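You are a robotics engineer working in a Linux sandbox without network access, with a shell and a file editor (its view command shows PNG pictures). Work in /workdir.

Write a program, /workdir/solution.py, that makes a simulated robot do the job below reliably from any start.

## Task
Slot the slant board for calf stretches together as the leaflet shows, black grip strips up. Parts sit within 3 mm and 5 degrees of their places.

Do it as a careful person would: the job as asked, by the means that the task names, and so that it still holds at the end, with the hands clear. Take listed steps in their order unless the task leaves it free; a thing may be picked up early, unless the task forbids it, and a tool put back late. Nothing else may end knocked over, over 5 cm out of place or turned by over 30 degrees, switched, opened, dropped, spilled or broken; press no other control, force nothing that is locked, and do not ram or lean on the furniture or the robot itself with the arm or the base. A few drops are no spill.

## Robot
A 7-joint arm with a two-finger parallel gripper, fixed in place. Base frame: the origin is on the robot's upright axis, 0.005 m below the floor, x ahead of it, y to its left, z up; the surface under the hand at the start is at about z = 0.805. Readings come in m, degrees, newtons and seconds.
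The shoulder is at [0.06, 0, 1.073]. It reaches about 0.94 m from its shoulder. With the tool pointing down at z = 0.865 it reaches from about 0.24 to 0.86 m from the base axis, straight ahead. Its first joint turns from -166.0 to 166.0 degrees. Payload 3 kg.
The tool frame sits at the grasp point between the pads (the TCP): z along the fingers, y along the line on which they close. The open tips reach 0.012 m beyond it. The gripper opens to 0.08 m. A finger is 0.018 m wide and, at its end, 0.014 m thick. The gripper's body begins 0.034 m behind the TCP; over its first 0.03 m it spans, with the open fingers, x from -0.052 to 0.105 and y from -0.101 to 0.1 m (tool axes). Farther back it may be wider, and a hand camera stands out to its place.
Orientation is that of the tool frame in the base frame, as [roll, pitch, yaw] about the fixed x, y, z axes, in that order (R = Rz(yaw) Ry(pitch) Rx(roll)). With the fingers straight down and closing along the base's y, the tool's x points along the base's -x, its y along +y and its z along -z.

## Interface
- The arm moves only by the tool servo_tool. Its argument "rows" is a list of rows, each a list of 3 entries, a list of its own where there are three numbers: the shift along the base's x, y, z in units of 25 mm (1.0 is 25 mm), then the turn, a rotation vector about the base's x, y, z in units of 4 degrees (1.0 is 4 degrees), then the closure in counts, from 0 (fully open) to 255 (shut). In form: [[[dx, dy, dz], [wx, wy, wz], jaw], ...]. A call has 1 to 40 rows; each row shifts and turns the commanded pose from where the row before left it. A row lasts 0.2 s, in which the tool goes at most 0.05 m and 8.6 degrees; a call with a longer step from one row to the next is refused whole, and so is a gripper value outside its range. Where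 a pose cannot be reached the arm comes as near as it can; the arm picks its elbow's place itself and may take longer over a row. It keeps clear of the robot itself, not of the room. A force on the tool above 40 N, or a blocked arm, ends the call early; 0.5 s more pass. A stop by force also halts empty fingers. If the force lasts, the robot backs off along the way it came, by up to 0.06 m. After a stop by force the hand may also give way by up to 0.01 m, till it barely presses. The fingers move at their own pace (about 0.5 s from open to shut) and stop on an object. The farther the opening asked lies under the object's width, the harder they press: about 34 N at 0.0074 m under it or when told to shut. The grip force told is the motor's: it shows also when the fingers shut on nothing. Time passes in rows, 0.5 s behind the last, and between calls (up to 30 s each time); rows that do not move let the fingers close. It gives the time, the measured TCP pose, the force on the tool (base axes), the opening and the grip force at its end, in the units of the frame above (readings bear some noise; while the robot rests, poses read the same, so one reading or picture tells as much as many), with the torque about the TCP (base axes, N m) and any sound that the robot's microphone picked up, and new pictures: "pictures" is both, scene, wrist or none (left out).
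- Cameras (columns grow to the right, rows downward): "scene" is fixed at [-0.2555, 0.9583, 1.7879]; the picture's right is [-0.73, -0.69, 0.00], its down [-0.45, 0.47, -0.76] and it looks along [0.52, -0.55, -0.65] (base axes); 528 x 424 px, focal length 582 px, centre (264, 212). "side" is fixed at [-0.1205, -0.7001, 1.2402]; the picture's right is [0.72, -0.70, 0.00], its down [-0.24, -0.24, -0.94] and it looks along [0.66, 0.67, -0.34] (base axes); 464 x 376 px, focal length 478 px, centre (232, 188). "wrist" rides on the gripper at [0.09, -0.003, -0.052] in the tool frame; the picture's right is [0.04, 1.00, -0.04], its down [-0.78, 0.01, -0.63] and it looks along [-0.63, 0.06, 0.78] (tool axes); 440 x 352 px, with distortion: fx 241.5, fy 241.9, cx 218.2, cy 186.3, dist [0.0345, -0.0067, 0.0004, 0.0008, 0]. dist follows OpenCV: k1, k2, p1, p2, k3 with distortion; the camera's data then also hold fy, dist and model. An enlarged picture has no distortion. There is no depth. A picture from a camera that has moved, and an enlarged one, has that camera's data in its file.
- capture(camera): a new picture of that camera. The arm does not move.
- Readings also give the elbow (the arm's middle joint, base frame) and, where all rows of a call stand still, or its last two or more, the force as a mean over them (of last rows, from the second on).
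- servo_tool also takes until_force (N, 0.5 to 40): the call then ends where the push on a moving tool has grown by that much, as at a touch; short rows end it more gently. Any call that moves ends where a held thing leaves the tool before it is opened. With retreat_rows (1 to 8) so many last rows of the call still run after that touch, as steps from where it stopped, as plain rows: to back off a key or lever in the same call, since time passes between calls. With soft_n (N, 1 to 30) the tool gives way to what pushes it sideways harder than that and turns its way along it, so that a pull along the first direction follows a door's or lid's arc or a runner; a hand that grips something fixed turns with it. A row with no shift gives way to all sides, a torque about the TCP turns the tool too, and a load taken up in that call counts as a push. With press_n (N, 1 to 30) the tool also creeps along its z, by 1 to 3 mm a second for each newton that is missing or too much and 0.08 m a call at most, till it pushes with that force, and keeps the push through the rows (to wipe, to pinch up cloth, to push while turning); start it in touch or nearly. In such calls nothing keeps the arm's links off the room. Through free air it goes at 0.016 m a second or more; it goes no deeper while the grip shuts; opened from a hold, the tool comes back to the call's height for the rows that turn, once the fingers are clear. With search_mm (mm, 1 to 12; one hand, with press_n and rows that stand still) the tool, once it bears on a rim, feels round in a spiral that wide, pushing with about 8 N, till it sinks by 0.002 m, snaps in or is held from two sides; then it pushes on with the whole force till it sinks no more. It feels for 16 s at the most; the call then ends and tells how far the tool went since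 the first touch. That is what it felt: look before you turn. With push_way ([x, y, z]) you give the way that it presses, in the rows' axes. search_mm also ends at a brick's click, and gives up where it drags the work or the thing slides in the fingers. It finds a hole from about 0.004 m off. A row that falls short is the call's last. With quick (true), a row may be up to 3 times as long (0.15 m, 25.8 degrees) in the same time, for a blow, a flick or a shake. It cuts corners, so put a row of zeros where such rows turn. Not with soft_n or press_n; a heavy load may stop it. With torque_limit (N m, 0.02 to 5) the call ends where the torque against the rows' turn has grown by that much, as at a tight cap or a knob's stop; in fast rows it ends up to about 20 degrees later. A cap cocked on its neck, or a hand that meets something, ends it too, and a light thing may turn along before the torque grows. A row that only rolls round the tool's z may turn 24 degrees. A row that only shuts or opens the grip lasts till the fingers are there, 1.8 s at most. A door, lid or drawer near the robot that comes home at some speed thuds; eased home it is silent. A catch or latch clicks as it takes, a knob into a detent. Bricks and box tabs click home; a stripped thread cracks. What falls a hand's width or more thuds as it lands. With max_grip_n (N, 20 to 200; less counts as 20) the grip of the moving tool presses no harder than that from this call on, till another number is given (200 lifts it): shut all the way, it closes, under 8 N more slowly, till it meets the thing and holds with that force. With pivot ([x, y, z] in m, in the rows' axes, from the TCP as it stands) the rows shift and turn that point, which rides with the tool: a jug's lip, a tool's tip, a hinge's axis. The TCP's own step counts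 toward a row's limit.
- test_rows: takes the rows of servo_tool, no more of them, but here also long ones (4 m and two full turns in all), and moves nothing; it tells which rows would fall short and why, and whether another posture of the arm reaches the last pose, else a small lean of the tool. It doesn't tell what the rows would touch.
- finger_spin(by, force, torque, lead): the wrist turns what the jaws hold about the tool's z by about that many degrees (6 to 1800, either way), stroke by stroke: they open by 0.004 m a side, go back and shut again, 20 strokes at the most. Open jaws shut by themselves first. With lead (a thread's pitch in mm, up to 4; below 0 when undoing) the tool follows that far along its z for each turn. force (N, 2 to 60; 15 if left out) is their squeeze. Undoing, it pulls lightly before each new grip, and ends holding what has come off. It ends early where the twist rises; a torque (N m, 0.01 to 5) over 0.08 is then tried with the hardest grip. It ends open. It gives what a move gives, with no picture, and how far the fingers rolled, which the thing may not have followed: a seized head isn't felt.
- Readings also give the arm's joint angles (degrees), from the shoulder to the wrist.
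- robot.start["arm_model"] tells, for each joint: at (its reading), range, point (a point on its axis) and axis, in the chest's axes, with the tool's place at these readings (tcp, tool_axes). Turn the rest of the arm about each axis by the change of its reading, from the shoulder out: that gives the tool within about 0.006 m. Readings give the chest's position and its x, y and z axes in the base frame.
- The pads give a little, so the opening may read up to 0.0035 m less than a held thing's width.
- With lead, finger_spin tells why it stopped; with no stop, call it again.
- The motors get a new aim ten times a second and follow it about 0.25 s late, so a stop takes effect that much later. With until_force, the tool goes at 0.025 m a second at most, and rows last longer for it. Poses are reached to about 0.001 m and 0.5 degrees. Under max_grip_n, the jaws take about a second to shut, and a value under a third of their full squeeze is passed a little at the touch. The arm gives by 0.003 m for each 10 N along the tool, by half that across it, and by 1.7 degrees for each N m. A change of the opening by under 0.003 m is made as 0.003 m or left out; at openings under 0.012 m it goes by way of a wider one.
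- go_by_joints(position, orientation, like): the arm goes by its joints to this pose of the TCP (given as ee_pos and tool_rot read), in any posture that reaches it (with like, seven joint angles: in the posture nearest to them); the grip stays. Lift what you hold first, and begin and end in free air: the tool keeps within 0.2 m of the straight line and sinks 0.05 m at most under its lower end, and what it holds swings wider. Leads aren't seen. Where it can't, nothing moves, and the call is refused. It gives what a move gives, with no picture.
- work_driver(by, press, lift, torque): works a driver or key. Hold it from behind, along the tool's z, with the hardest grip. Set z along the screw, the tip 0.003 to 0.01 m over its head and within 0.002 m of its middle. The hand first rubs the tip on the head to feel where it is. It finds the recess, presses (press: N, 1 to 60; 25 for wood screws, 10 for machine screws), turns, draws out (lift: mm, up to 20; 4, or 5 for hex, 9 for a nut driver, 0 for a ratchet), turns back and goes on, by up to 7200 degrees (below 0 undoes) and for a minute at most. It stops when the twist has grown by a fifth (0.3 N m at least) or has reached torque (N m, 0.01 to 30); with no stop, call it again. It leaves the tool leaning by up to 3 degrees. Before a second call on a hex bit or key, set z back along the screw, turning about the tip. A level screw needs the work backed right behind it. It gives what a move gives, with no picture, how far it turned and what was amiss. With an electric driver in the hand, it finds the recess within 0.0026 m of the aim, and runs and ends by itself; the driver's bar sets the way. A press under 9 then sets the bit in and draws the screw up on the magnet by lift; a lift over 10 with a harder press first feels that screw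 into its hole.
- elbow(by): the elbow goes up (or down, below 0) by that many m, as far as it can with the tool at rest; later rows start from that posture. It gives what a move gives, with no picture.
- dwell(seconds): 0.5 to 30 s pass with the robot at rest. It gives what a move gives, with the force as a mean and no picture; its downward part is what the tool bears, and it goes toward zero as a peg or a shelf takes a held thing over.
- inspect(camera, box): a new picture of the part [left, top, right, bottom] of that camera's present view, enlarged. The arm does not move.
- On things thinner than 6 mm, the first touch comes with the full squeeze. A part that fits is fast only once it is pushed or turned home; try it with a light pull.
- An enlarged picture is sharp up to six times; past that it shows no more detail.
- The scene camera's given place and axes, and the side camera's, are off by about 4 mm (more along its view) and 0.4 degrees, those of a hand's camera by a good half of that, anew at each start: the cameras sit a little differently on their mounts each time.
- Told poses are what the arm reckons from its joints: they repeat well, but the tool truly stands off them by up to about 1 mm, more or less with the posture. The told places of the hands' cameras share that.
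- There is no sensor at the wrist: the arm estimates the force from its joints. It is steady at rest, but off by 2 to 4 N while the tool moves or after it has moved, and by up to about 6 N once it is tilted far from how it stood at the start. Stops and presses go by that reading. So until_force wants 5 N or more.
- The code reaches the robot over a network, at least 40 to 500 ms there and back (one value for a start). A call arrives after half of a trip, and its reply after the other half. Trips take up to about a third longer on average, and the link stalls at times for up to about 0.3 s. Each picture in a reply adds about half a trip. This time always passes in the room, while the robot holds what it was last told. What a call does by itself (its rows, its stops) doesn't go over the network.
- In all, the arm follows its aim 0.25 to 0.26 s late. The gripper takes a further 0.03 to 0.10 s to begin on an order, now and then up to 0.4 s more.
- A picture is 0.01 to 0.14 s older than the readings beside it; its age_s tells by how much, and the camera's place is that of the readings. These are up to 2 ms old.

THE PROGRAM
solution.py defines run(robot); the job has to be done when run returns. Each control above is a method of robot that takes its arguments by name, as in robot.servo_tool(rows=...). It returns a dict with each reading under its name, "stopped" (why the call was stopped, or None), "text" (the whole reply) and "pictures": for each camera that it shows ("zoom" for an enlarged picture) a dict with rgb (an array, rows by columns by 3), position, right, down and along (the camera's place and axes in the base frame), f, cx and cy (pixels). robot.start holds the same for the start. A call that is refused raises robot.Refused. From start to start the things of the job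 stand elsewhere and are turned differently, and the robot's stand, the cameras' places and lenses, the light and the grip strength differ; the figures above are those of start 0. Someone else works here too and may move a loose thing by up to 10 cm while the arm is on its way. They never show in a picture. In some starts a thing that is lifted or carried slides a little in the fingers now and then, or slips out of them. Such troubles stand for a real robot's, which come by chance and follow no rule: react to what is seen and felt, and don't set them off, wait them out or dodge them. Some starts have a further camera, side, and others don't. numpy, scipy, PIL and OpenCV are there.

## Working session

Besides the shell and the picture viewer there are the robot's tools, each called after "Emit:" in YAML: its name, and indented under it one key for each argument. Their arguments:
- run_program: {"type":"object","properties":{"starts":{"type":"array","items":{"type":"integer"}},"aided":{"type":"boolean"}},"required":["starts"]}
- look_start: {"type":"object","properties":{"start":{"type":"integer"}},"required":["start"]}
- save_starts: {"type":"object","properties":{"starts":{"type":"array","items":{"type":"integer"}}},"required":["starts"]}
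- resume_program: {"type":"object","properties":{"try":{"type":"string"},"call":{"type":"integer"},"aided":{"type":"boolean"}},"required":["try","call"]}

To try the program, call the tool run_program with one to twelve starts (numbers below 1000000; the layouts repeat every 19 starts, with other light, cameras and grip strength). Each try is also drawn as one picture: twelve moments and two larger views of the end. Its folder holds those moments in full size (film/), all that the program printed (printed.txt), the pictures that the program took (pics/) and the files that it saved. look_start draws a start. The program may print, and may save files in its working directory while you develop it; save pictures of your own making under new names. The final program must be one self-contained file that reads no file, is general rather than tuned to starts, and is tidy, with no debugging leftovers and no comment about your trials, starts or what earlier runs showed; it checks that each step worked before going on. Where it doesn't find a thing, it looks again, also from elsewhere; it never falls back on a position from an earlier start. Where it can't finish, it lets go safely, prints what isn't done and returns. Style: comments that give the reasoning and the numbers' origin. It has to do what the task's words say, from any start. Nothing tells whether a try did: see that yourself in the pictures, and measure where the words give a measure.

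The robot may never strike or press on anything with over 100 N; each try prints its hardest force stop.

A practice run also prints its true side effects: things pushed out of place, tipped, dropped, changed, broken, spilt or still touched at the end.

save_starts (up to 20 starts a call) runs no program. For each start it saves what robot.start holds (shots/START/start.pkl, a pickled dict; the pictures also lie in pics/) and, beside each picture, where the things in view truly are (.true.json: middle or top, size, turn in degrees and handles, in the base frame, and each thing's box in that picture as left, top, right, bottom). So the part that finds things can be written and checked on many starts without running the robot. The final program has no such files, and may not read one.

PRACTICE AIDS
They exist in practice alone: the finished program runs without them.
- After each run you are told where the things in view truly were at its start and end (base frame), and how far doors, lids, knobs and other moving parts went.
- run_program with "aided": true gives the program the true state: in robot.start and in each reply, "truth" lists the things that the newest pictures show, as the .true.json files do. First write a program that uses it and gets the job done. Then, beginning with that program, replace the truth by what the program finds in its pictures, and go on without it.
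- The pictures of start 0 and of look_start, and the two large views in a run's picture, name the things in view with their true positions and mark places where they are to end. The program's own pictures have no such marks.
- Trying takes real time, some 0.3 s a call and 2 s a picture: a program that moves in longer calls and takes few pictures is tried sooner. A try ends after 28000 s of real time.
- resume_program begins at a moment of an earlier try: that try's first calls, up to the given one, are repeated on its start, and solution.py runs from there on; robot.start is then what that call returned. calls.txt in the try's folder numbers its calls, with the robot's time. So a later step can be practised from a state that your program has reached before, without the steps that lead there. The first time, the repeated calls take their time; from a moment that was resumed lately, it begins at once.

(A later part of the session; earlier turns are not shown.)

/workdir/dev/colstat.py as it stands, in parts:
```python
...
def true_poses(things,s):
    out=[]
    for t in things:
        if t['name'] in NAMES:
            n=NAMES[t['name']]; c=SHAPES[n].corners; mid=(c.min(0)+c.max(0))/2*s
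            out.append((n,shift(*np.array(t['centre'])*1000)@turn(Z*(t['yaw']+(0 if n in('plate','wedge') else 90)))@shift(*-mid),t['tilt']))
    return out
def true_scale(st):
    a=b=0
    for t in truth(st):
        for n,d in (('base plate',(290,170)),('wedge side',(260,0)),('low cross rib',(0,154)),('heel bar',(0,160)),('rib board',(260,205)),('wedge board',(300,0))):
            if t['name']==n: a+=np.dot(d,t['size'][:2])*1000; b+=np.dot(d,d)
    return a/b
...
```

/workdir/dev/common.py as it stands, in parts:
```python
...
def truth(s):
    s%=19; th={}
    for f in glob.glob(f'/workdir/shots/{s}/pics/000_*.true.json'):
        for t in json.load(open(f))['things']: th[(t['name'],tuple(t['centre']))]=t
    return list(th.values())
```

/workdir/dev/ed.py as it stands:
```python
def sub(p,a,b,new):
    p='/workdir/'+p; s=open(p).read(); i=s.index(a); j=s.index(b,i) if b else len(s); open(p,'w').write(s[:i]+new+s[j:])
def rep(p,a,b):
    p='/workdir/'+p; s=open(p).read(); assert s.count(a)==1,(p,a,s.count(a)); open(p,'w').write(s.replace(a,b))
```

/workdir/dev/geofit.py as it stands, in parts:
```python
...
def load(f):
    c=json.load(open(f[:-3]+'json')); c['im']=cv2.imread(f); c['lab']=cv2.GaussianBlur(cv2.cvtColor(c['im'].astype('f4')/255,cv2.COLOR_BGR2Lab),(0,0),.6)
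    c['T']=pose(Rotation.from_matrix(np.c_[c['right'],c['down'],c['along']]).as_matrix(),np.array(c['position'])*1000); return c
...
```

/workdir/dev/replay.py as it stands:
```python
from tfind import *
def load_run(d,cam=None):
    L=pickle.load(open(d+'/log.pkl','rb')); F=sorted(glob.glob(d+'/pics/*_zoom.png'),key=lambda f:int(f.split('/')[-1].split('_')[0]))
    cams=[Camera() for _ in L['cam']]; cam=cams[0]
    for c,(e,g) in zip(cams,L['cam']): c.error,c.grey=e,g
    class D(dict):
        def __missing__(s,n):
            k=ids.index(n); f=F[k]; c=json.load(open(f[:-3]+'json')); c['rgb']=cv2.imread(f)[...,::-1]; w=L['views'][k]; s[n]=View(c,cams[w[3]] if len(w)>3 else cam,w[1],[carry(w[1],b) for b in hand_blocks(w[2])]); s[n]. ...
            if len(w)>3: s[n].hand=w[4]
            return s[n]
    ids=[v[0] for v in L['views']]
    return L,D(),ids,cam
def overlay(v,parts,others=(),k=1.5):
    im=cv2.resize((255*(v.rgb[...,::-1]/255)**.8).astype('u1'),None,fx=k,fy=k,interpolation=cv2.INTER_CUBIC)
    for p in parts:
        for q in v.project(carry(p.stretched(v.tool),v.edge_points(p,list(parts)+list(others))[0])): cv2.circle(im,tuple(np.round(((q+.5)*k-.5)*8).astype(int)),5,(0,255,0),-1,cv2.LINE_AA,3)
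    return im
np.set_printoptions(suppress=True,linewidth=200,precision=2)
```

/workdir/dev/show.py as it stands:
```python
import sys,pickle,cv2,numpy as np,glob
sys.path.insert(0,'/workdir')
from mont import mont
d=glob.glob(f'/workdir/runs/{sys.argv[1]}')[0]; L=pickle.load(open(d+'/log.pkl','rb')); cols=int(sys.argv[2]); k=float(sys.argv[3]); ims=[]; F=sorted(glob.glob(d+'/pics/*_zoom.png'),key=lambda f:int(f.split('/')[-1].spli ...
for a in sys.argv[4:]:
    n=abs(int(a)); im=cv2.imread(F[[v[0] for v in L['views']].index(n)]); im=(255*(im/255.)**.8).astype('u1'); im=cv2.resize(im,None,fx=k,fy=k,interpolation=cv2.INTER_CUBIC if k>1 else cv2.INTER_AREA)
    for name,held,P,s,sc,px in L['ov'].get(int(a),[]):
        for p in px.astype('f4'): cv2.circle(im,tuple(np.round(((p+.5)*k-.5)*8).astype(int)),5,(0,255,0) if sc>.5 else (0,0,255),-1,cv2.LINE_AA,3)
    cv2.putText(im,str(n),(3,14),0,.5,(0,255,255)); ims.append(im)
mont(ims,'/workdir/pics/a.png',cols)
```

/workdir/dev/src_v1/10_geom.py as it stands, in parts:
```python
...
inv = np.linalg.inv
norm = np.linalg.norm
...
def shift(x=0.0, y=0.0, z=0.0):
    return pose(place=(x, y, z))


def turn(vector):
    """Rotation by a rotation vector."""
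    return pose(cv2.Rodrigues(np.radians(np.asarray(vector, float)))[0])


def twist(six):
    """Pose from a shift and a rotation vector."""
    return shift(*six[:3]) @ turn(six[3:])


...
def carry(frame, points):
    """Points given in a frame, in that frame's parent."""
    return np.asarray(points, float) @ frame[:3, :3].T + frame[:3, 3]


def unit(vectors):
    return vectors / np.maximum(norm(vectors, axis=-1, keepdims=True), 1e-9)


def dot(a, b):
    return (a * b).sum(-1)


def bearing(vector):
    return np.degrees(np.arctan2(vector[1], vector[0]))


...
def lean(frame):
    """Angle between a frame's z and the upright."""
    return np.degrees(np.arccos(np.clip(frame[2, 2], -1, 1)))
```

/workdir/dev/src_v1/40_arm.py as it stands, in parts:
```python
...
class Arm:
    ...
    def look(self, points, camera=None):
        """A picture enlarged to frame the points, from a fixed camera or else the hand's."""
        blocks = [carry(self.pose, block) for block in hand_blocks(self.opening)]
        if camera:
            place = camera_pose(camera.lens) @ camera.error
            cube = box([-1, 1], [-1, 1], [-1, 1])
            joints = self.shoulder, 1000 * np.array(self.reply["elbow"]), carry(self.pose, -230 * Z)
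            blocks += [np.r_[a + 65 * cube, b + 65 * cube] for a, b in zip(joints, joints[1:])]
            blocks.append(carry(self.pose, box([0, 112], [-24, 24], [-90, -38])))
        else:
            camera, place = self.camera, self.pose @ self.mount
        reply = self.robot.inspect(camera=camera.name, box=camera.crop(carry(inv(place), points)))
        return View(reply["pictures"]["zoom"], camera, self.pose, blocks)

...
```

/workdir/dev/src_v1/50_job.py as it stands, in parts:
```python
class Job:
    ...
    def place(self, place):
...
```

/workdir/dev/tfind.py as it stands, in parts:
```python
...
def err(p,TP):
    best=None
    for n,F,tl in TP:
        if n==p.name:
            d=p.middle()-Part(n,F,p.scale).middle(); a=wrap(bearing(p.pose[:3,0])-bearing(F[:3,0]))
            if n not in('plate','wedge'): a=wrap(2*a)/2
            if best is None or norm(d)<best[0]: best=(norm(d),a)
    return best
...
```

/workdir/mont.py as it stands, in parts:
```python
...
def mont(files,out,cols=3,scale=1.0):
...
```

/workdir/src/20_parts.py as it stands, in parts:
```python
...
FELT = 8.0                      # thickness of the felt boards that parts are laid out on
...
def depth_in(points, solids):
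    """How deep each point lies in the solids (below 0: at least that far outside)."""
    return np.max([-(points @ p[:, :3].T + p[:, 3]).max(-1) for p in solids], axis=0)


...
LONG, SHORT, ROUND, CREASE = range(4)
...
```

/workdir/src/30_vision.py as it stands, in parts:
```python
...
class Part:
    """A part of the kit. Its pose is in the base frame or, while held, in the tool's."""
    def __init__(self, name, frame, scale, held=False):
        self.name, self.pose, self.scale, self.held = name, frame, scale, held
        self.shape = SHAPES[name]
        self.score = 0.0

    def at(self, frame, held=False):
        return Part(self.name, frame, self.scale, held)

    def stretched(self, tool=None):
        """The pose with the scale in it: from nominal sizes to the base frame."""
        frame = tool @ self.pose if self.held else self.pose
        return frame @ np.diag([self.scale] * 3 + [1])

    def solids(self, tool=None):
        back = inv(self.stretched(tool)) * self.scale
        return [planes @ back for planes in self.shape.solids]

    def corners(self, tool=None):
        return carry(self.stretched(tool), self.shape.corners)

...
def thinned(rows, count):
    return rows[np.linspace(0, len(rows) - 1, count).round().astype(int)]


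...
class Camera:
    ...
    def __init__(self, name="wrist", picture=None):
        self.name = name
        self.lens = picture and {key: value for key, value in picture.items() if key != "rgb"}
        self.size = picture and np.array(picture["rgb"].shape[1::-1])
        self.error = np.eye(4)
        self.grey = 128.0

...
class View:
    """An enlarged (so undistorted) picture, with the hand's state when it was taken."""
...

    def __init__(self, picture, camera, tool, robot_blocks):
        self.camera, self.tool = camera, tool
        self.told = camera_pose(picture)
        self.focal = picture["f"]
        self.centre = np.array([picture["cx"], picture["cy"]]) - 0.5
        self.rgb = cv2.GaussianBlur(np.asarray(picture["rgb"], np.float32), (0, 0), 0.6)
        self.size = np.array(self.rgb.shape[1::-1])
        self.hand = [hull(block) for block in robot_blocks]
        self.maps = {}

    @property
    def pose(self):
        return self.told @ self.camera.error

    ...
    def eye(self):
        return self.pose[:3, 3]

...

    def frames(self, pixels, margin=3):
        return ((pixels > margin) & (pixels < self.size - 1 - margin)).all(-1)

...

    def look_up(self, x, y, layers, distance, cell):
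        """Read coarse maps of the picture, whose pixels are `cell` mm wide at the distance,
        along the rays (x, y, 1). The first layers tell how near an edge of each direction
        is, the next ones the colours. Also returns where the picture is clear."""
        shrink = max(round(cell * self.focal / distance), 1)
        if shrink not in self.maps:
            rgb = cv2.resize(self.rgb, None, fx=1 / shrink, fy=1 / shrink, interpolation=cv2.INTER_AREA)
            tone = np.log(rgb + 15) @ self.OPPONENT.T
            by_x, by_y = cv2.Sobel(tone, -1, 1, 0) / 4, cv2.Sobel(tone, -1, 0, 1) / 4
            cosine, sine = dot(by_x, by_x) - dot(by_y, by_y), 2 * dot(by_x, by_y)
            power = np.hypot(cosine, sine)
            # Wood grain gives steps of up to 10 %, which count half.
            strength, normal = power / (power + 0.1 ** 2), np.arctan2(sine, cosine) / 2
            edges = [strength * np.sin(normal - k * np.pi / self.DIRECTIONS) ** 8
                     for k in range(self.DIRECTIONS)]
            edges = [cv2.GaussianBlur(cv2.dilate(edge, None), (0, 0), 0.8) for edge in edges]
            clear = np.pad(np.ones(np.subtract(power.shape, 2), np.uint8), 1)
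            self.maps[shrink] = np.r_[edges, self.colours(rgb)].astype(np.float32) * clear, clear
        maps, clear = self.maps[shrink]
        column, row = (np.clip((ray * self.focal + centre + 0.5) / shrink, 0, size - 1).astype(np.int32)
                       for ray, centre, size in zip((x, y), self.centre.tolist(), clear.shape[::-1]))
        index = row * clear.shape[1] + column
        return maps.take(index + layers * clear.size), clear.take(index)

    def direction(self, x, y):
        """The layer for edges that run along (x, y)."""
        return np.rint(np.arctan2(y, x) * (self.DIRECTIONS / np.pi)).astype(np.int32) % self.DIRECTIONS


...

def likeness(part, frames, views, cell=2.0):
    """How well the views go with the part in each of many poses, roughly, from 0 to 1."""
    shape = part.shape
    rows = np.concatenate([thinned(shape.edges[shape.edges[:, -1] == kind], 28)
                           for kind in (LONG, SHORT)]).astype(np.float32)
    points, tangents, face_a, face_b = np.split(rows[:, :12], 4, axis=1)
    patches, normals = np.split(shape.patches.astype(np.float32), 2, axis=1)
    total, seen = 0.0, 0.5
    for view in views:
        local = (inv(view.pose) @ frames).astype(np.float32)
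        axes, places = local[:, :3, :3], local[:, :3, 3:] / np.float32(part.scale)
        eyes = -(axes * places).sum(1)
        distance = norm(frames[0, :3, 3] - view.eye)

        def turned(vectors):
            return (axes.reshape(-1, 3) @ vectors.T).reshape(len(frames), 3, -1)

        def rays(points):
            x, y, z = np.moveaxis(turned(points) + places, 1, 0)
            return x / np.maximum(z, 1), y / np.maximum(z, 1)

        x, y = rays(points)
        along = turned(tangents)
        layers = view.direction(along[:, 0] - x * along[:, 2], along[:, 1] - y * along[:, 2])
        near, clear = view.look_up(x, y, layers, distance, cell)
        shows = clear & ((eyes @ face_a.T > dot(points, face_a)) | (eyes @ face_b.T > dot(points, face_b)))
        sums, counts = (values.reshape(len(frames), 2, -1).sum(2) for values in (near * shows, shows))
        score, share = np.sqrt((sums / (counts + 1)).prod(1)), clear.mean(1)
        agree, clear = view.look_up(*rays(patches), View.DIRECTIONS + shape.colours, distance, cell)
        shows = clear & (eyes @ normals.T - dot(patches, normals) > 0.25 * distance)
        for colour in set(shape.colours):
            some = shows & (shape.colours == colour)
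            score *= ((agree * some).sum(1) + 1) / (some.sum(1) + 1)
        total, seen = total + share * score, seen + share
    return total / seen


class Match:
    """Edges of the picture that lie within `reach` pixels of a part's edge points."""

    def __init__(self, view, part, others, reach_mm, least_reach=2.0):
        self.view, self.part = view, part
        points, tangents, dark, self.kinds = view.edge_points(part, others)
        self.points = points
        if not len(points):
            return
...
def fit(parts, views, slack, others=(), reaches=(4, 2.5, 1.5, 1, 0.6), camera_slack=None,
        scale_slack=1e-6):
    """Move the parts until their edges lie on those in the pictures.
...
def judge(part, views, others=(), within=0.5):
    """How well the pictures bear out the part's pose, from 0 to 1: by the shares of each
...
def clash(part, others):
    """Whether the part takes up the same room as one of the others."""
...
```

View /workdir/runs/012_start5/film.png

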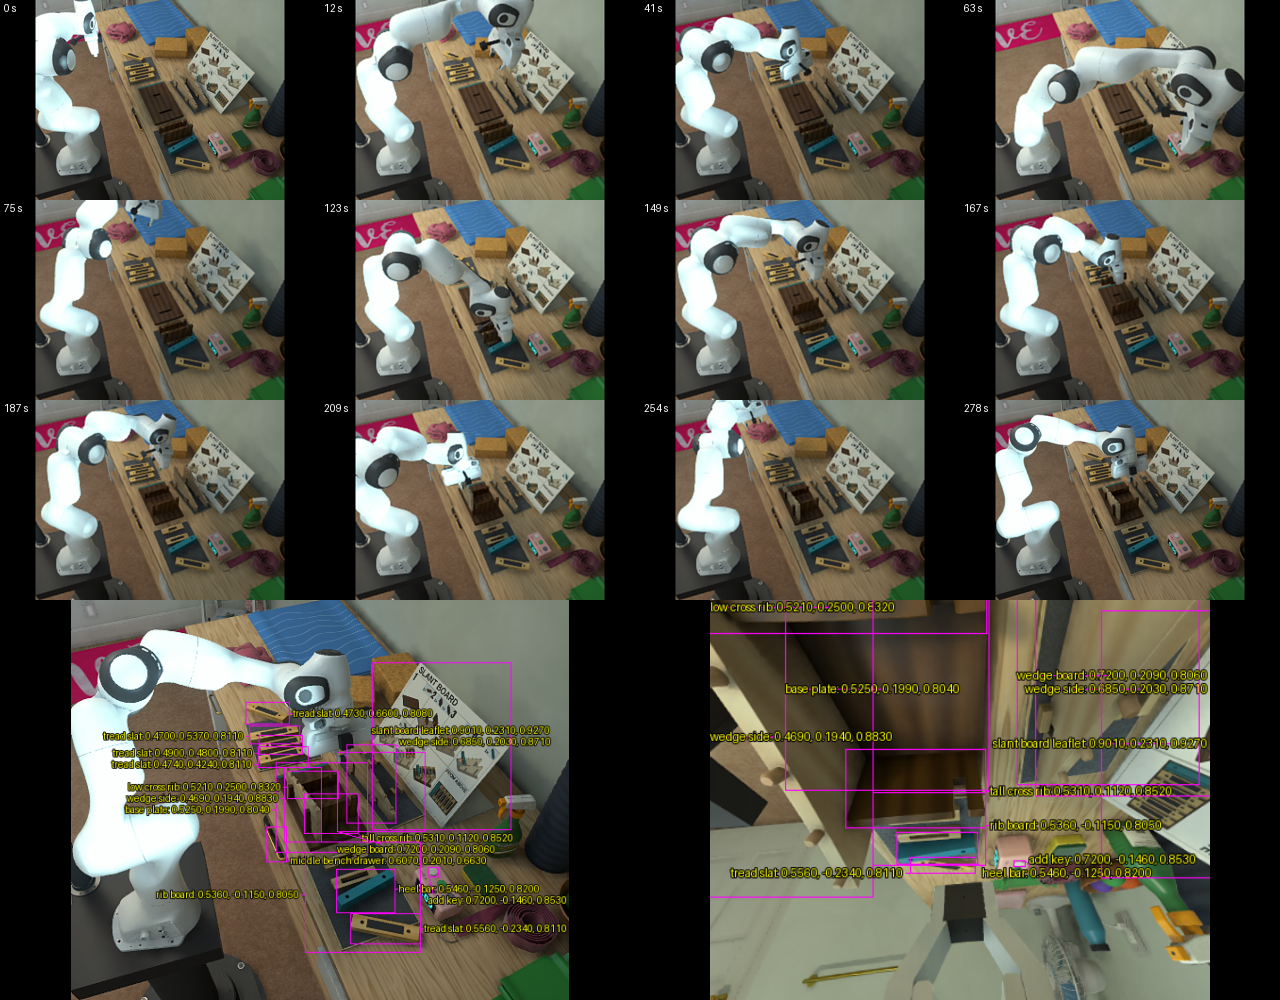

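```bash
cd /workdir && python3 - <<'E'
import pickle
L=pickle.load(open('runs/012_start5/log.pkl','rb'))
print([(w[0],w[3]) for w in L['views']])
E
grep -v '^   #' runs/012_start5/trace.txt | cut -c1-200 | head -120; cat mont.py
```

```text
[(2, 0), (4, 0), (6, 0), (8, 0), (10, 0), (12, 0), (13, 1), (14, 2), (16, 0), (18, 0), (20, 0), (22, 0), (24, 0), (26, 0), (32, 0), (34, 0), (36, 0), (38, 0), (40, 0), (42, 0), (44, 0), (46, 0), (48, 0), (50, 0), (52, 0), (54, 0), (60, 0), (62, 0), (65, 0), (66, 1), (67, 2), (74, 0), (76, 0), (77, 1), (78, 2), (80, 0), (82, 0), (84, 0), (90, 0), (92, 0), (95, 0), (96, 1), (97, 2), (104, 0), (106, 0), (107, 1), (108, 2), (110, 0), (112, 0), (114, 0), (120, 0), (122, 0), (125, 0), (126, 1), (127, 2), (140, 0), (142, 0), (143, 1), (144, 2), (146, 0), (148, 0), (150, 0), (157, 0), (159, 0)]
plates [(0.78, array([528., 198., 814.]), 1.0262432566433595)]
plate 0.6 [525.48 198.58 814.86  -0.04  -0.23 -85.18] 102.1 [-0.93 -0.93  1.4   0.12  0.14 -0.12]
touch 0.21 [-0.7 -1.9  4. ]
plate 0.6 [525.49 198.53 814.72  -0.    -0.18 -85.15] 102.07 [-1.04 -1.05  1.57  0.11  0.16 -0.13]
camera scene 0.95 [ 1.24 -0.75  3.12  0.05 -0.02 -0.44] 13
camera side 0.85 [ 1.26  1.75 -4.07  0.15 -0.06 -0.09] 14
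found tall rib 0.7 [533.71 -80.02 854.51] 3.21 0.03
found heel bar 0.84 [ 545.57 -126.15  820.71] 13.99 0.48
found low rib 0.86 [529.49 -13.92 834.63] 3.2 0.03
found slat 0.8 [472.73 659.65 807.81] 131.2 4.57
found slat 0.79 [ 555.95 -235.18  809.42] 150.35 0.47
found slat 0.79 [473.65 423.47 810.25] 1.91 0.53
found slat 0.77 [490.37 479.16 810.56] -0.33 0.37
found slat 0.74 [470.14 537.23 810.02] -2.26 1.95
found wedge 0.71 [755.35 215.6  871.53] 99.72 0.01
found wedge 0.57 [339.08 709.92 863.42] 94.76 0.13
===== tall rib 48
examine tall rib 0.89 [ 0.97  0.1  -0.31 -0.08  0.03  0.11] [50, 52]
grip [   0.    0.   13.   -0.    0. -180.] 28.25 324.73 [ -9.56 481.4  890.71  12.88  -0.06   0.03   0.  ]
hover 0.72 [-0.06  0.51 -0.01 -0.03 -0.02 -0.02] 54
build 0.83 [-0.1  -0.95  0.01 -0.    0.    0.02] [60, 62]
hold 2 [0.35, 0.85, 0.77, 0.88] [ 0.27 -0.16 -0.03  0.05 -0.01  0.03] [65, 66]
hold 3 [0.35, 0.85, 0.14, 0.83, 0.87, 0.83] [ 0.33 -0.23  0.65  0.04 -0.02  0.05] [65, 66, 67]
settled [-0.49  0.4  13.69 -0.49  0.38 13.68] aim 13.75 stop 0.0
stirred [-0.77  0.11 10.45 -0.77  0.1  10.31] aim 10.25 stop 0.0
lowered [-0.09  0.08  0.85 -0.09  0.06  0.71] aim 0.78 stop 0.0
build 0.59 [ 0.48 -0.08 -0.   -0.   -0.   -0.19] [74, 76]
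   tall rib 0.87 [ 0.16  0.12 -0.25  0.05  0.04  0.32]
   with fixed [0.72, 0.93, 0.92, 0.73] [ 0.27  0.21  0.39 -0.05 -0.04  0.26]
===== low rib 78
examine low rib 0.83 [ 1.75  0.33 -0.42 -0.03  0.08  0.15] [80, 82]
grip [   0.   -0.   13.    0.    0. -180.] 28.25 334.87 [ -1.66 471.46 850.81   5.01  -0.03   0.1    0.  ]
hover 0.74 [-0.14  0.22 -0.02 -0.01 -0.01 -0.02] 84
build 0.84 [-0.59  0.82  0.01 -0.    0.    0.07] [90, 92]
hold 2 [0.28, 0.76, 0.59, 0.78] [-0.34 -0.11 -0.01  0.02 -0.09  0.03] [95, 96]
hold 3 [0.28, 0.76, 0.6, 0.74, 0.79, 0.75] [-0.38 -0.2   0.26  0.03 -0.01  0.05] [95, 96, 97]
settled [ 0.16  0.53 13.76  0.16  0.46 13.77] aim 13.75 stop 0.0
stirred [-0.17  0.27 10.66 -0.17  0.19 10.67] aim 10.25 stop 0.0
lowered [-0.3   0.2   0.36 -0.3   0.12  0.37] aim 0.36 stop 0.0
build 0.67 [ 0.42  0.13  0.   -0.    0.   -0.01] [104, 106]
   low rib 0.9 [0.19 0.11 0.07 0.07 0.02 0.09]
   with fixed [0.79, 0.87, 0.86, 0.77] [-0.06  0.29 -0.08  0.    0.05  0.08]
===== wedge 108
examine wedge 0.83 [-0.29 -0.13 -1.21 -0.1   0.05  0.15] [110, 112]
grip [ 0.  0. 13.  0. -0. -0.] 28.25 83.81 [ 19.15 731.56 880.7  -99.26  19.69  -3.32   0.  ]
hover 0.0 [-0.09  0.02  0.02  0.   -0.01 -0.03] 114
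seat [[ 0.01  0.2   0.09]
 [ 0.24  0.2  -0.21]] 0.0
build 0.6 [-0.93 -0.52  0.    0.    0.    0.05] [120, 122]
   tall rib 0.63 [-0.21  0.04 -0.39  0.01 -0.01  0.19]
   low rib 0.88 [ 0.26 -0.14  0.14 -0.16  0.02  0.03]
seat [[ 0.1   0.26  0.16]
 [ 0.14 -0.21 -0.39]] -0.2
hold 2 [0.0, 0.42, 0.0, 0.79] [-0.26 -0.18 -0.37 -0.01  0.01 -0.05] [125, 126]
hold 3 [0.0, 0.42, 0.82, 0.0, 0.63, 0.81] [-0.32 -0.16 -0.1  -0.01 -0.04 -0.03] [125, 126, 127]
settled [ 0.02  1.08 87.68 -0.04  0.75 88.14] aim 88.26 stop 0.0
stirred [-0.13  0.49 84.59 -0.2   0.15 85.04] aim 84.76 stop 0.0
at gate 43.9 [ 0.28  0.4  45.49  0.1   0.06 46.66] aim 44.89 stop 0.0
stirred [ 0.16  0.07 42.42  0.13 -0.27 42.63] aim 41.89 stop 0.0
at gate 23.5 [-0.28 -0.1  25.49 -0.35 -0.25 25.94] aim 24.48 stop 0.0
stirred [-0.59 -0.31 22.29 -0.55 -0.45 22.02] aim 21.48 stop 0.0
lowered [-0.39 -0.01  0.72 -0.32  0.09  0.21] aim 0.47 stop 0.0
build 0.64 [ 0.75  0.45  0.01 -0.    0.   -0.14] [140, 142]
   wedge 0.85 [ 0.01 -0.11  0.45 -0.14  0.03  0.16]
   with fixed [0.78, 0.71, 0.83, 0.68] [-0.54 -0.32 -0.08 -0.17  0.04  0.09]
===== wedge 144
examine wedge 0.4 [-1.65 -1.37 -2.28  0.07 -0.01 -0.03] [146, 148]
grip [   0.    0.   13.   -0.    0. -180.] 28.25 80.58 [ 69.2  784.46 871.54  25.5    8.8  -17.98   0.  ]
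hover 0.0 [ 0.01  0.35  0.   -0.01  0.   -0.87] 150
seat [[ 0.05  0.26  0.12]
 [-0.22 -0.21 -0.38]] -0.2
build 0.69 [-0.24 -0.63 -0.   -0.    0.   -0.07] [157, 159]
   tall rib 0.82 [-0.16 -0.1  -0.13  0.02  0.08  0.58]
   low rib 0.18 [ 0.06  0.2   0.17 -0.26  0.04  0.66]
seat [[-0.95  0.07  0.12]
 [-0.45 -0.11 -0.2 ]] -0.07
the wedge is not in the fingers
real 280.83 cpu 42.94
import sys,cv2,numpy as np
def mont(files,out,cols=3,scale=1.0):
    ims=[cv2.imread(f) if isinstance(f,str) else f for f in files]
    h=max(i.shape[0] for i in ims);w=max(i.shape[1] for i in ims)
    rows=(len(ims)+cols-1)//cols
    M=np.zeros((rows*h,cols*w,3),np.uint8)
    for k,i in enumerate(ims):
        M[k//cols*h:k//cols*h+i.shape[0],k%cols*w:k%cols*w+i.shape[1]]=i
    if scale!=1: M=cv2.resize(M,None,fx=scale,fy=scale,interpolation=cv2.INTER_CUBIC if scale>1 else cv2.INTER_AREA)
    cv2.imwrite(out,M)
if __name__=='__main__':
    mont(sys.argv[4:],sys.argv[1],int(sys.argv[2]),float(sys.argv[3]))
```

```bash
cd /workdir && python3 dev/show.py 012_start5 3 1 -32 -34 -36 -38 -40 -42 -44 -46 -48 && python3 -c "
import cv2;print(cv2.imread('/workdir/pics/a.png').shape)"
```

```text
(1053, 1320, 3)
```

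View /workdir/pics/a.png

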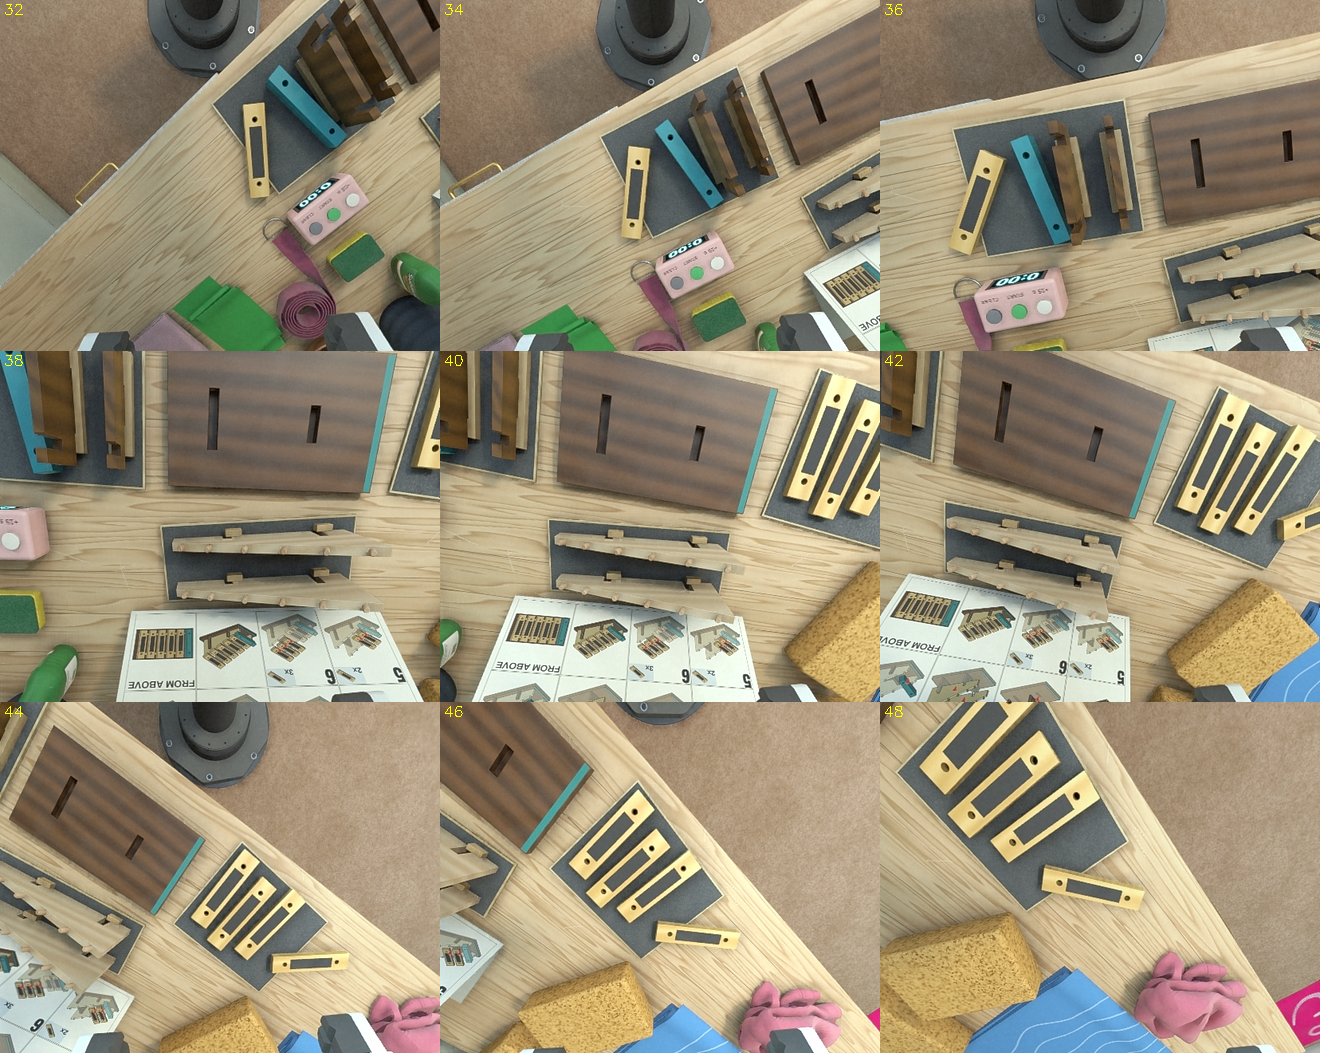

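```bash
cd /workdir && cp src/35_find.py dev/35_find_v2.py && cat > src/35_find.py <<'E'


# --------------------------------------------------------------------------------------
# Finding: each straight line in a picture may be an edge of the part that is sought.
# --------------------------------------------------------------------------------------

# Scores of judge(): true parts get 0.6 to 0.95, look-alikes in the room about half of that.
SURE, LIKELY = 0.65, 0.45


def segments(view, table):
    """The rays to both ends of each straight line that is over 30 mm long on the table."""
    if view.segments is None:
        red, green, blue = np.moveaxis(16 * np.sqrt(view.rgb), -1, 0)
        found = [cv2.createLineSegmentDetector(0, 0.8, 0.6, 1.0).detect(tone.astype(np.uint8))[0]
                 for tone in ((red + green + blue) / 3, np.clip(128 + red - blue, 0, 255))]
        pixels = np.concatenate([np.zeros((0, 1, 4))] + [f for f in found if f is not None])
        rays = view.rays(pixels.reshape(-1, 2, 2))
        rays = rays[rays[..., 2].max(1) < -0.5]
        spots = view.meet(rays, table)
        view.segments = rays[norm(spots[:, 1] - spots[:, 0], axis=1) > 30]
    return view.segments


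def resting_poses(part, view, table):
    """The poses that come of sliding and turning the part where it rests, until one of its
    edges covers a line in the picture."""
    rays, frames = segments(view, table), []
    normals = unit(np.cross(rays[:, 0], rays[:, 1]))
    for start, end, ridge in part.shape.lines:
        start, end = carry(part.stretched(), [start, end])
        way, length = unit(end - start), norm(end - start)
        if part.pose[2, :3] @ ridge < 0.5:
            continue
        # The edge has to lie in the plane of the two rays, which it does at two headings.
        spread = np.arccos(np.clip(-normals[:, 2] * way[2] / norm(normals[:, :2], axis=1)
                                   / norm(way[:2]), -1, 1))
        for side, along in itertools.product((-1, 1), np.arange(12, length - 10, 4)):
            angles = bearing(normals.T) - bearing(way) + side * np.degrees(spread)
            axes = Rotation.from_rotvec(np.outer(angles, Z), degrees=True).as_matrix()
            point = start + along * way
            spots = view.meet(rays, point[2])
            moves = np.tile(np.eye(4), (len(rays), 1, 1))
            moves[:, :3, :3], moves[:, :3, 3] = axes, spots.mean(1) - axes @ point
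            fits = 0.4 * norm(spots[:, 1] - spots[:, 0], axis=1) < min(along, length - along)
            frames.append(moves[fits] @ part.pose)
    return np.concatenate(frames)


def best(part, frames, views, count):
    return frames[np.argsort(-likeness(part, frames, views))[:count]]


def polish(part, frames, views, slack):
    """The likeliest of the poses, after they have been jiggled by less and less."""
    dice = np.random.default_rng(0)
    middle = shift(*part.at(np.eye(4)).middle())
    for share, count in ((1, 8), (0.7, 6), (0.5, 4), (0.3, 2)):
        steps = np.r_[[np.zeros(6)], dice.normal(size=(40, 6)) * slack * share]
        jiggles = np.array([middle @ twist(step) @ inv(middle) for step in steps])
        frames = (best(part, frames, views, count)[:, None] @ jiggles).reshape(-1, 4, 4)
    return part.at(best(part, frames, views, 1)[0], part.held)


def at_rest(part, stances, views, table):
    """Rough poses of a part that rests level, in one of the stances, on the table or on
    something as thick as the plate."""
    rough = [np.zeros((0, 4, 4))]
    for stance, view in itertools.product(stances, views):
        resting = part.at(shift(z=table + FELT - part.at(stance).corners()[:, 2].min()) @ stance)
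        if len(segments(view, table)):
            frames = best(part, resting_poses(resting, view, table), [view], 100)
            # One picture can't tell the height, so the others get a choice along its rays.
            sight = (frames @ np.r_[part.at(np.eye(4)).middle(), 1])[:, :3] - view.eye
            for rise in range(-18, 19, 6):
                rough.append(frames.copy())
                rough[-1][:, :3, 3] += rise * sight / sight[:, 2:]
    return np.concatenate(rough)


def find(part, rough, views, known, wanted=1):
    """Up to `wanted` such parts near the rough poses, besides the known ones; surest first."""
    middles = (rough @ np.r_[part.at(np.eye(4)).middle(), 1])[:, :3]
    scores, found = likeness(part, rough, views), []
    for other in known:
        scores[depth_in(middles, other.solids()) > -4] = 0
    for rank in range(40 * wanted):
        sure = [other for other in found if other.score > 0.75]
        if len(sure) >= wanted or scores.max(initial=0) < 0.12:
            break
        k = scores.argmax()
        ends = (rough - rough[k]) @ np.c_[part.shape.corners[[0, -1]], [1, 1]].T
        alike = norm(ends, axis=1).max(1) < 12
        near = sorted(views, key=lambda view: norm(view.eye - middles[k]))
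        near = [view for view in near if view.shows(part.at(rough[k]).corners()).mean() > 0.6][:5]
        guess = polish(part, rough[alike], near, [2, 2, 3, 2, 2, 1.5]) if near else part
        guess.rough, guess.rank = scores[k], rank
        scores[alike] = 0
        if len(near) > 1 and not clash(guess, known + sure):
            fit([guess], near, 5, known + sure, scale_slack=1e-6 if known else 0.05)
            guess.score = judge(guess, near, known + sure)
            found.append(guess)
            if guess.score > 0.75:
                scores[depth_in(middles, guess.solids()) > -8] = 0
    chosen = []
    for guess in sorted(found, key=lambda guess: -guess.score):
        if guess.score > LIKELY and not clash(guess, known + chosen):
            chosen.append(guess)
    return chosen[:wanted]
E
cd dev && python3 - <<'E'
from ed import *
rep('src/30_vision.py',"        self.maps = {}\n","        self.maps, self.segments = {}, None\n")
rep('src/30_vision.py',"    def frames(self, pixels, margin=3):","""    def rays(self, pixels):
        flat = (pixels - self.centre) / self.focal
        return unit(np.concatenate([flat, 1 + 0 * flat[..., :1]], -1) @ self.pose[:3, :3].T)

    def meet(self, rays, height):
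        return self.eye + rays * (height - self.eye[2]) / rays[..., 2:]

    def frames(self, pixels, margin=3):""")
sub('src/30_vision.py',"def likeness(","class Match",'''def likeness(part, frames, views, cell=2.0):
    """How well the views go with the part in each of many poses, roughly, from 0 to 1."""
    if len(frames) > 5000:
        return np.concatenate([likeness(part, some, views, cell) for some in np.array_split(frames, 2)])
    shape = part.shape
    rows = np.concatenate([thinned(shape.edges[shape.edges[:, -1] == kind], 28)
                           for kind in (LONG, SHORT)]).astype(np.float32)
    points, tangents, face_a, face_b = np.split(rows[:, :12], 4, axis=1)
    patches, normals = np.split(shape.patches.astype(np.float32), 2, axis=1)
    # Half a view with nothing in it is counted in, so that more views make a pose likelier.
    total, seen = np.zeros(len(frames)), 0.5
    for view in views if len(frames) else ():
        local = (inv(view.pose) @ (view.tool if part.held else np.eye(4)) @ frames).astype(np.float32)
        axes, places = local[:, :3, :3], local[:, :3, 3:] / np.float32(part.scale)
        eyes = -(axes * places).sum(1)

        def turned(vectors):
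            return (axes.reshape(-1, 3) @ vectors.T).reshape(len(frames), 3, -1)

        def rays(points):
            x, y, z = np.moveaxis(turned(points) + places, 1, 0)
            return x / np.maximum(z, 1), y / np.maximum(z, 1)

        x, y = rays(points)
        along = turned(tangents)
        layers = view.direction(along[:, 0] - x * along[:, 2], along[:, 1] - y * along[:, 2])
        near, clear = view.look_up(x, y, layers, cell)
        shows = clear & ((eyes @ face_a.T > dot(points, face_a)) | (eyes @ face_b.T > dot(points, face_b)))
        sums, counts = (values.reshape(len(frames), 2, -1).sum(2) for values in (near * shows, shows))
        score, share = np.sqrt((sums / (counts + 1)).prod(1)), clear.mean(1) ** 2
        agree, clear = view.look_up(*rays(patches), View.DIRECTIONS + shape.colours, cell)
        shows = clear & (eyes @ normals.T - dot(patches, normals) > 0.25 * view.distance)
        for colour in set(shape.colours):
            some = shows & (shape.colours == colour)
            score *= ((agree * some).sum(1) + 1) / (some.sum(1) + 1)
        total, seen = total + share * score, seen + share
    return total / seen


''')
rep('src/30_vision.py',"def look_up(self, x, y, layers, distance, cell):","def look_up(self, x, y, layers, cell):")
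rep('src/30_vision.py',"cell * self.focal / distance)","cell * self.focal / self.distance)")
rep('src/30_vision.py',"mm wide at the distance,","mm wide at its subject,")
rep('src/30_vision.py',"    def __init__(self, picture, camera, tool, robot_blocks):\n        self.camera, self.tool = camera, tool","    def __init__(self, picture, camera, tool, robot_blocks, distance=470.0):\n        self.camera, self.tool, self.distance = camera, tool, distance")
rep('src/40_arm.py',"camera, self.pose, blocks)","camera, self.pose, blocks,\n                    norm(points.mean(0) - place[:3, 3]))")
E
cat > t9.py <<'E'
from replay import *
def survey_views(d):
    L,D,ids,cam=load_run('/workdir/runs/'+d); W=[w[0] for w in L['views'] if len(w)<4 or w[3]==0]
    return [D[i] for i in W[:5]],[D[i] for i in W[12:21]]
def rep(Q,TP): return ' '.join('%s%d/%d/%d%s'%(p.name[0],p.score*100,p.rough*100,p.rank,'' if err(p,TP)[0]<6 and abs(err(p,TP)[1])<3 else '(X%d L%d)'%(err(p,TP)[0],lean(p.pose))) for p in Q)
if __name__=='__main__':
  for d in sys.argv[1:]:
    st=int(d.split('start')[1]); V0,V=survey_views(d)
    s=true_scale(st); TP=true_poses(truth(st),s); P=[Part(n,F,s) for n,F,_ in TP if n=='plate']; table=P[0].pose[2,3]-20*s
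    t0=time.time(); p=Part('plate',np.eye(4),1.); Q0=find(p,at_rest(p,[np.eye(4)],V0,803-8),V0,[]); t1=time.time(); Q=[]
    for n,k in (('tall rib',1),('heel bar',1),('low rib',1),('slat',5),('wedge',2)):
        p=Part(n,np.eye(4),s); Q+=find(p,at_rest(p,[np.eye(4)],V,table),V,P+Q,k)
    print(st,rep(Q0+Q,TP),'%.0f+%.0fs'%(t1-t0,time.time()-t1),flush=True)
E
cd /workdir; python3 dev/t9.py 008_start0 012_start5 012_start8 010_start1 007_start13 007_start14 007_start17
```

```text
0 p92/49/0 t86/60/0 h86/68/0 l67/54/0 s90/73/0 s89/64/5 s75/56/6 s73/22/63 s64/50/10 w87/53/0 w61/39/64(X486 L5) 2+28s
5 p89/22/26 t75/45/4 h82/69/0 l85/64/0 s80/70/3 s80/64/8 s78/76/0 s74/62/9 s66/30/34 w82/56/0 w78/44/12(X626 L9) 3+22s
8 p76/56/0 t75/56/0 h81/66/0 l71/44/3 s75/64/6 s73/15/148 s73/34/37 s69/44/25 s59/44/23 w82/46/1 w80/52/0 2+25s
1 p88/18/31 t81/58/0 h88/65/0 l75/47/2 s92/73/0 s90/71/1 s88/69/2 s87/63/5 s64/51/12 w84/56/0 w73/42/2 3+28s
13 p86/60/0 t55/26/34(X72 L1) l49/23/36(X71 L6) s88/57/5 s76/66/0 s71/18/74 s59/17/78 w83/42/3 w75/42/2 3+11s
14 p96/61/0 t58/37/8(X70 L5) s82/58/4 s82/67/0 s76/64/1 s71/16/74 w82/49/0 w60/31/18(X255 L3) 3+14s
17 p89/34/1 t85/52/1 l80/55/0 s88/68/2 s88/72/0 s83/70/1 s83/59/3 w85/53/0 w79/44/1 3+6s
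```

```bash
cd /workdir && cat > dev/t10.py <<'E'
from t9 import *
ims=[]
for d in sys.argv[1:]:
    st=int(d.split('start')[1]); V0,V=survey_views(d)
    s=true_scale(st); TP=true_poses(truth(st),s); P=[Part(n,F,s) for n,F,_ in TP if n!='wedge']; table=[p for p in P if p.name=='plate'][0].pose[2,3]-20*s
    p=Part('wedge',np.eye(4),s); R=at_rest(p,[np.eye(4)],V,table); sc=likeness(p,R,V)
    for n,F,_ in TP:
        if n=='wedge':
            q=Part(n,F,s); fit([q],V,3,P); dd=norm((R-q.pose)@np.c_[q.shape.corners[[0,-1]],[1,1]].T,axis=1).max(1)
            print(st,'true',judge(q,V,P),likeness(q,q.pose[None],V),[likeness(q,q.pose[None],[v])[0].round(2) for v in V],'nearest cand',np.sort(dd)[:3],sc[np.argsort(dd)[:3]], 'top',np.sort(sc)[::-1][[0,10,100,1000]])
    Q=find(p,R,V,P,2)
    near=[v for v in V if v.shows(Q[-1].corners()).mean()>.6]
    ims+=[overlay(v,Q,P,1) for v in near[:3]]
mont(ims,'/workdir/pics/a.png',3)
E
python3 dev/t10.py 008_start0 012_start5
```

```text
0 true 0.8748668 [0.52] [np.float64(0.0), np.float64(0.02), np.float64(0.16), np.float64(0.4), np.float64(0.37), np.float64(0.41), np.float64(0.28), np.float64(0.01), np.float64(0.0)] nearest cand [1.19 1.73 1.76] [0.53 0.53 0.53] top [0.53 0.5  0.45 0.4 ]
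0 true 0.75242615 [0.46] [np.float64(0.0), np.float64(0.0), np.float64(0.16), np.float64(0.33), np.float64(0.33), np.float64(0.38), np.float64(0.17), np.float64(0.0), np.float64(0.0)] nearest cand [66.24 66.8  67.53] [0.11 0.12 0.16] top [0.53 0.5  0.45 0.4 ]
5 true 0.7971939 [0.56] [np.float64(0.0), np.float64(0.12), np.float64(0.32), np.float64(0.42), np.float64(0.39), np.float64(0.38), np.float64(0.4), np.float64(0.15), np.float64(0.0)] nearest cand [3.13 3.43 3.45] [0.56 0.55 0.56] top [0.56 0.52 0.45 0.41]
5 true 0.7126328 [0.49] [np.float64(0.0), np.float64(0.06), np.float64(0.24), np.float64(0.36), np.float64(0.38), np.float64(0.38), np.float64(0.29), np.float64(0.05), np.float64(0.0)] nearest cand [64.81 65.16 65.21] [0.21 0.29 0.24] top [0.56 0.52 0.45 0.41]
```

View /workdir/pics/a.png

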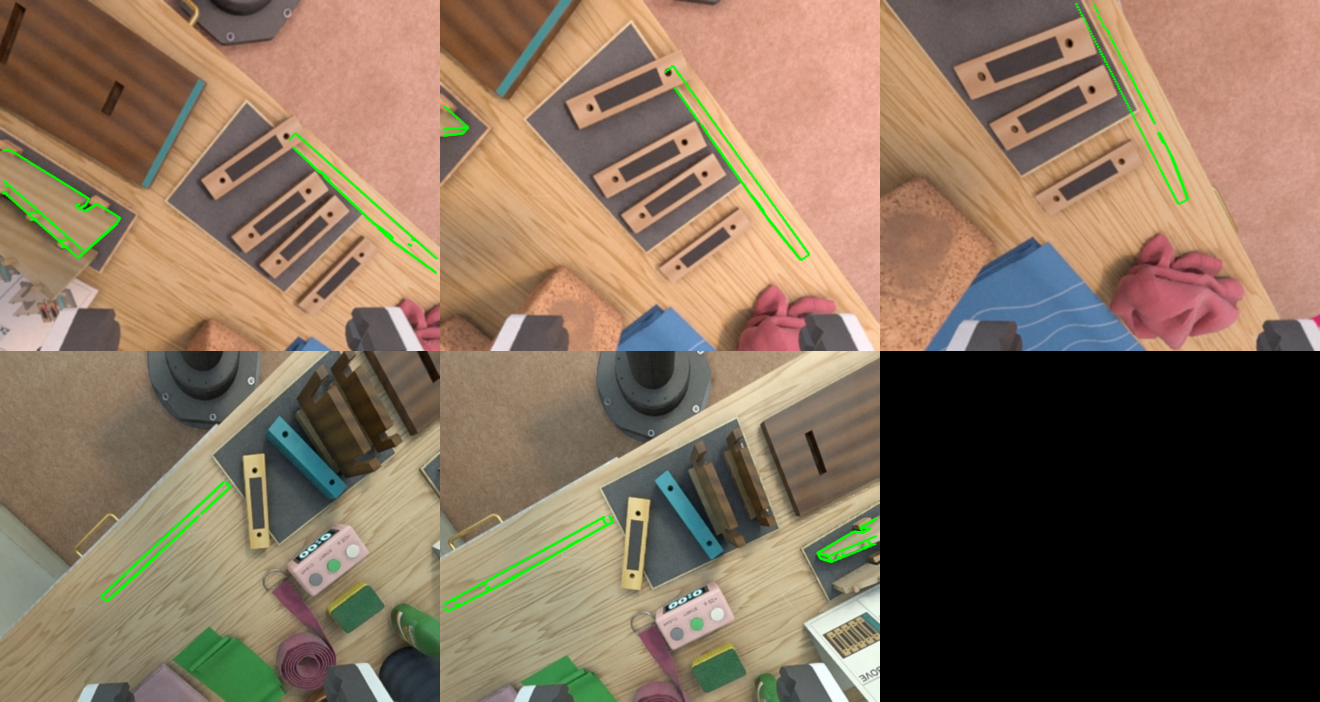

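```bash
cd /workdir && cat > dev/t10.py <<'E'
from t9 import *
for d in sys.argv[1:]:
    st=int(d.split('start')[1]); V0,V=survey_views(d)
    s=true_scale(st); TP=true_poses(truth(st),s); P=[Part(n,F,s) for n,F,_ in TP]; table=[p for p in P if p.name=='plate'][0].pose[2,3]-20*s
    cache={}
    for q in P:
        fit([q],V,3,P); o=''; p=q.at(np.eye(4)); r=p.at(shift(z=table+FELT-p.corners()[:,2].min()))
        for v in V:
            if v.shows(q.corners()).mean()>.7:
                if (v,q.name) not in cache: R=resting_poses(r,v,table); cache[v,q.name]=R,likeness(p,R,[v])
                R,sc=cache[v,q.name]
                dd=np.min([norm((R-F)@np.c_[q.shape.corners[[0,-1]],[1,1]].T,axis=1).max(1) for F in ([q.pose] if q.name in('wedge','plate') else [q.pose,q.pose@turn(180*Z)])],0)
                o+=' %s/%dk'%((sc>sc[dd<10].max()).sum() if (dd<10).any() else '-',len(R)//1000)
        print(st,q.name,'%.2f'%likeness(q,q.pose[None],V)[0],o)
E
python3 dev/t10.py 008_start0 012_start5 012_start8
```

```text
0 plate 0.64 
0 low rib 0.54  0/15k 0/13k
0 tall rib 0.60  0/16k 0/14k
0 wedge 0.52  1/72k 32/83k 44/74k
0 wedge 0.46  165/72k 375/83k 307/74k
0 heel bar 0.68  0/34k 0/28k
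0 slat 0.65  39/50k 19/49k 1/44k
0 slat 0.65  0/50k 0/49k 0/44k
0 slat 0.64  1/50k 36/49k
0 slat 0.46  121/50k 135/49k 70/44k
0 slat 0.46  0/55k 1/45k
5 plate 0.49  0/178k 0/200k 0/192k
5 low rib 0.65  0/18k 0/19k 0/14k
5 tall rib 0.60  0/20k 0/21k 0/16k
5 wedge 0.56  129/89k 173/92k 215/103k 3/100k
5 wedge 0.49  467/89k 769/92k 218/103k
5 heel bar 0.68  0/42k 0/43k 0/33k
5 slat 0.65  80/62k 104/55k 45/49k
5 slat 0.64  16/65k 51/62k 44/55k 8/49k
5 slat 0.71  23/57k 17/65k 0/62k 1/55k 0/49k
5 slat 0.73  0/57k 0/65k 2/62k 0/55k
5 slat 0.69  0/55k 0/57k 0/43k
8 plate 0.45  0/119k 2/148k 0/150k 0/144k 0/131k
8 low rib 0.55  0/11k 0/13k 0/16k
8 tall rib 0.57  0/11k 0/14k 0/18k
8 wedge 0.53  0/62k 13/77k 0/78k 43/74k 0/68k
8 wedge 0.46  9/62k 84/77k 29/78k 106/74k 341/68k
8 heel bar 0.65  0/21k 0/24k 0/28k 0/36k
8 slat 0.52  130/42k 84/33k 32/32k
8 slat 0.68  25/42k 0/33k 0/32k
8 slat 0.62  0/47k 1/42k 31/33k
8 slat 0.67  1/47k 0/42k 15/33k
8 slat 0.62  0/28k 0/32k 0/38k
```

```bash
cd /workdir/dev && python3 - <<'E'
from ed import *
rep('src/35_find.py',"[view], 100)","[view], 800)")
rep('src/35_find.py',"range(-18, 19, 6)","range(-16, 17, 8)")
rep('src/35_find.py',"""        ends = (rough - rough[k]) @ np.c_[part.shape.corners[[0, -1]], [1, 1]].T
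        alike = norm(ends, axis=1).max(1) < 12
""","""        alike = (norm(middles - middles[k], axis=1) < 14) & (abs(rough[:, :, 0] @ rough[k, :, 0]) > 0.99)
""")
rep('src/30_vision.py','def likeness(part, frames, views, cell=2.0):','def likeness(part, frames, views):')
rep('src/30_vision.py','likeness(part, some, views, cell)','likeness(part, some, views)')
rep('src/30_vision.py','''    shape = part.shape
    rows = np.concatenate([thinned''','''    # The plate is sought before its size is known, so on coarser maps.
    shape, cell = part.shape, 4.0 if part.name == "plate" else 2.0
    rows = np.concatenate([thinned''')
rep('src/35_find.py',"fit([guess], near, 5,","fit([guess], near, [5, 5, 5, 1, 1, 3],")
E
cd /workdir; python3 dev/t9.py 008_start0 012_start5 012_start8 010_start1 007_start17
```

```text
0 p92/66/0 t85/60/0 h86/68/0 l63/54/0 s86/64/2 s86/72/0 s75/61/3 s73/21/50 s65/41/9 w88/53/0 w80/45/3 2+26s
5 p73/22/27 t75/30/7 h84/69/0 l85/60/0 s80/63/5 s79/73/0 s78/70/2 s75/27/24 s69/21/74 w82/56/0 w75/44/15(X623 L2) 4+28s
8 p75/64/0 t76/55/0 h78/65/0 l71/32/20 s75/63/3 s73/24/37 s72/26/23 s68/20/66 s65/20/67 w82/46/1 w80/52/0 2+31s
1 p88/56/0 t81/58/0 h89/65/0 l75/44/3 s92/69/1 s91/73/0 s86/63/3 s84/68/2 s70/17/163 w84/56/0 w73/48/1 2+31s
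17 p64/21/18 t78/47/2 l81/55/0 s88/71/0 s87/67/2 s83/70/1 s82/59/3 w85/53/0 w80/44/1 4+12s
```

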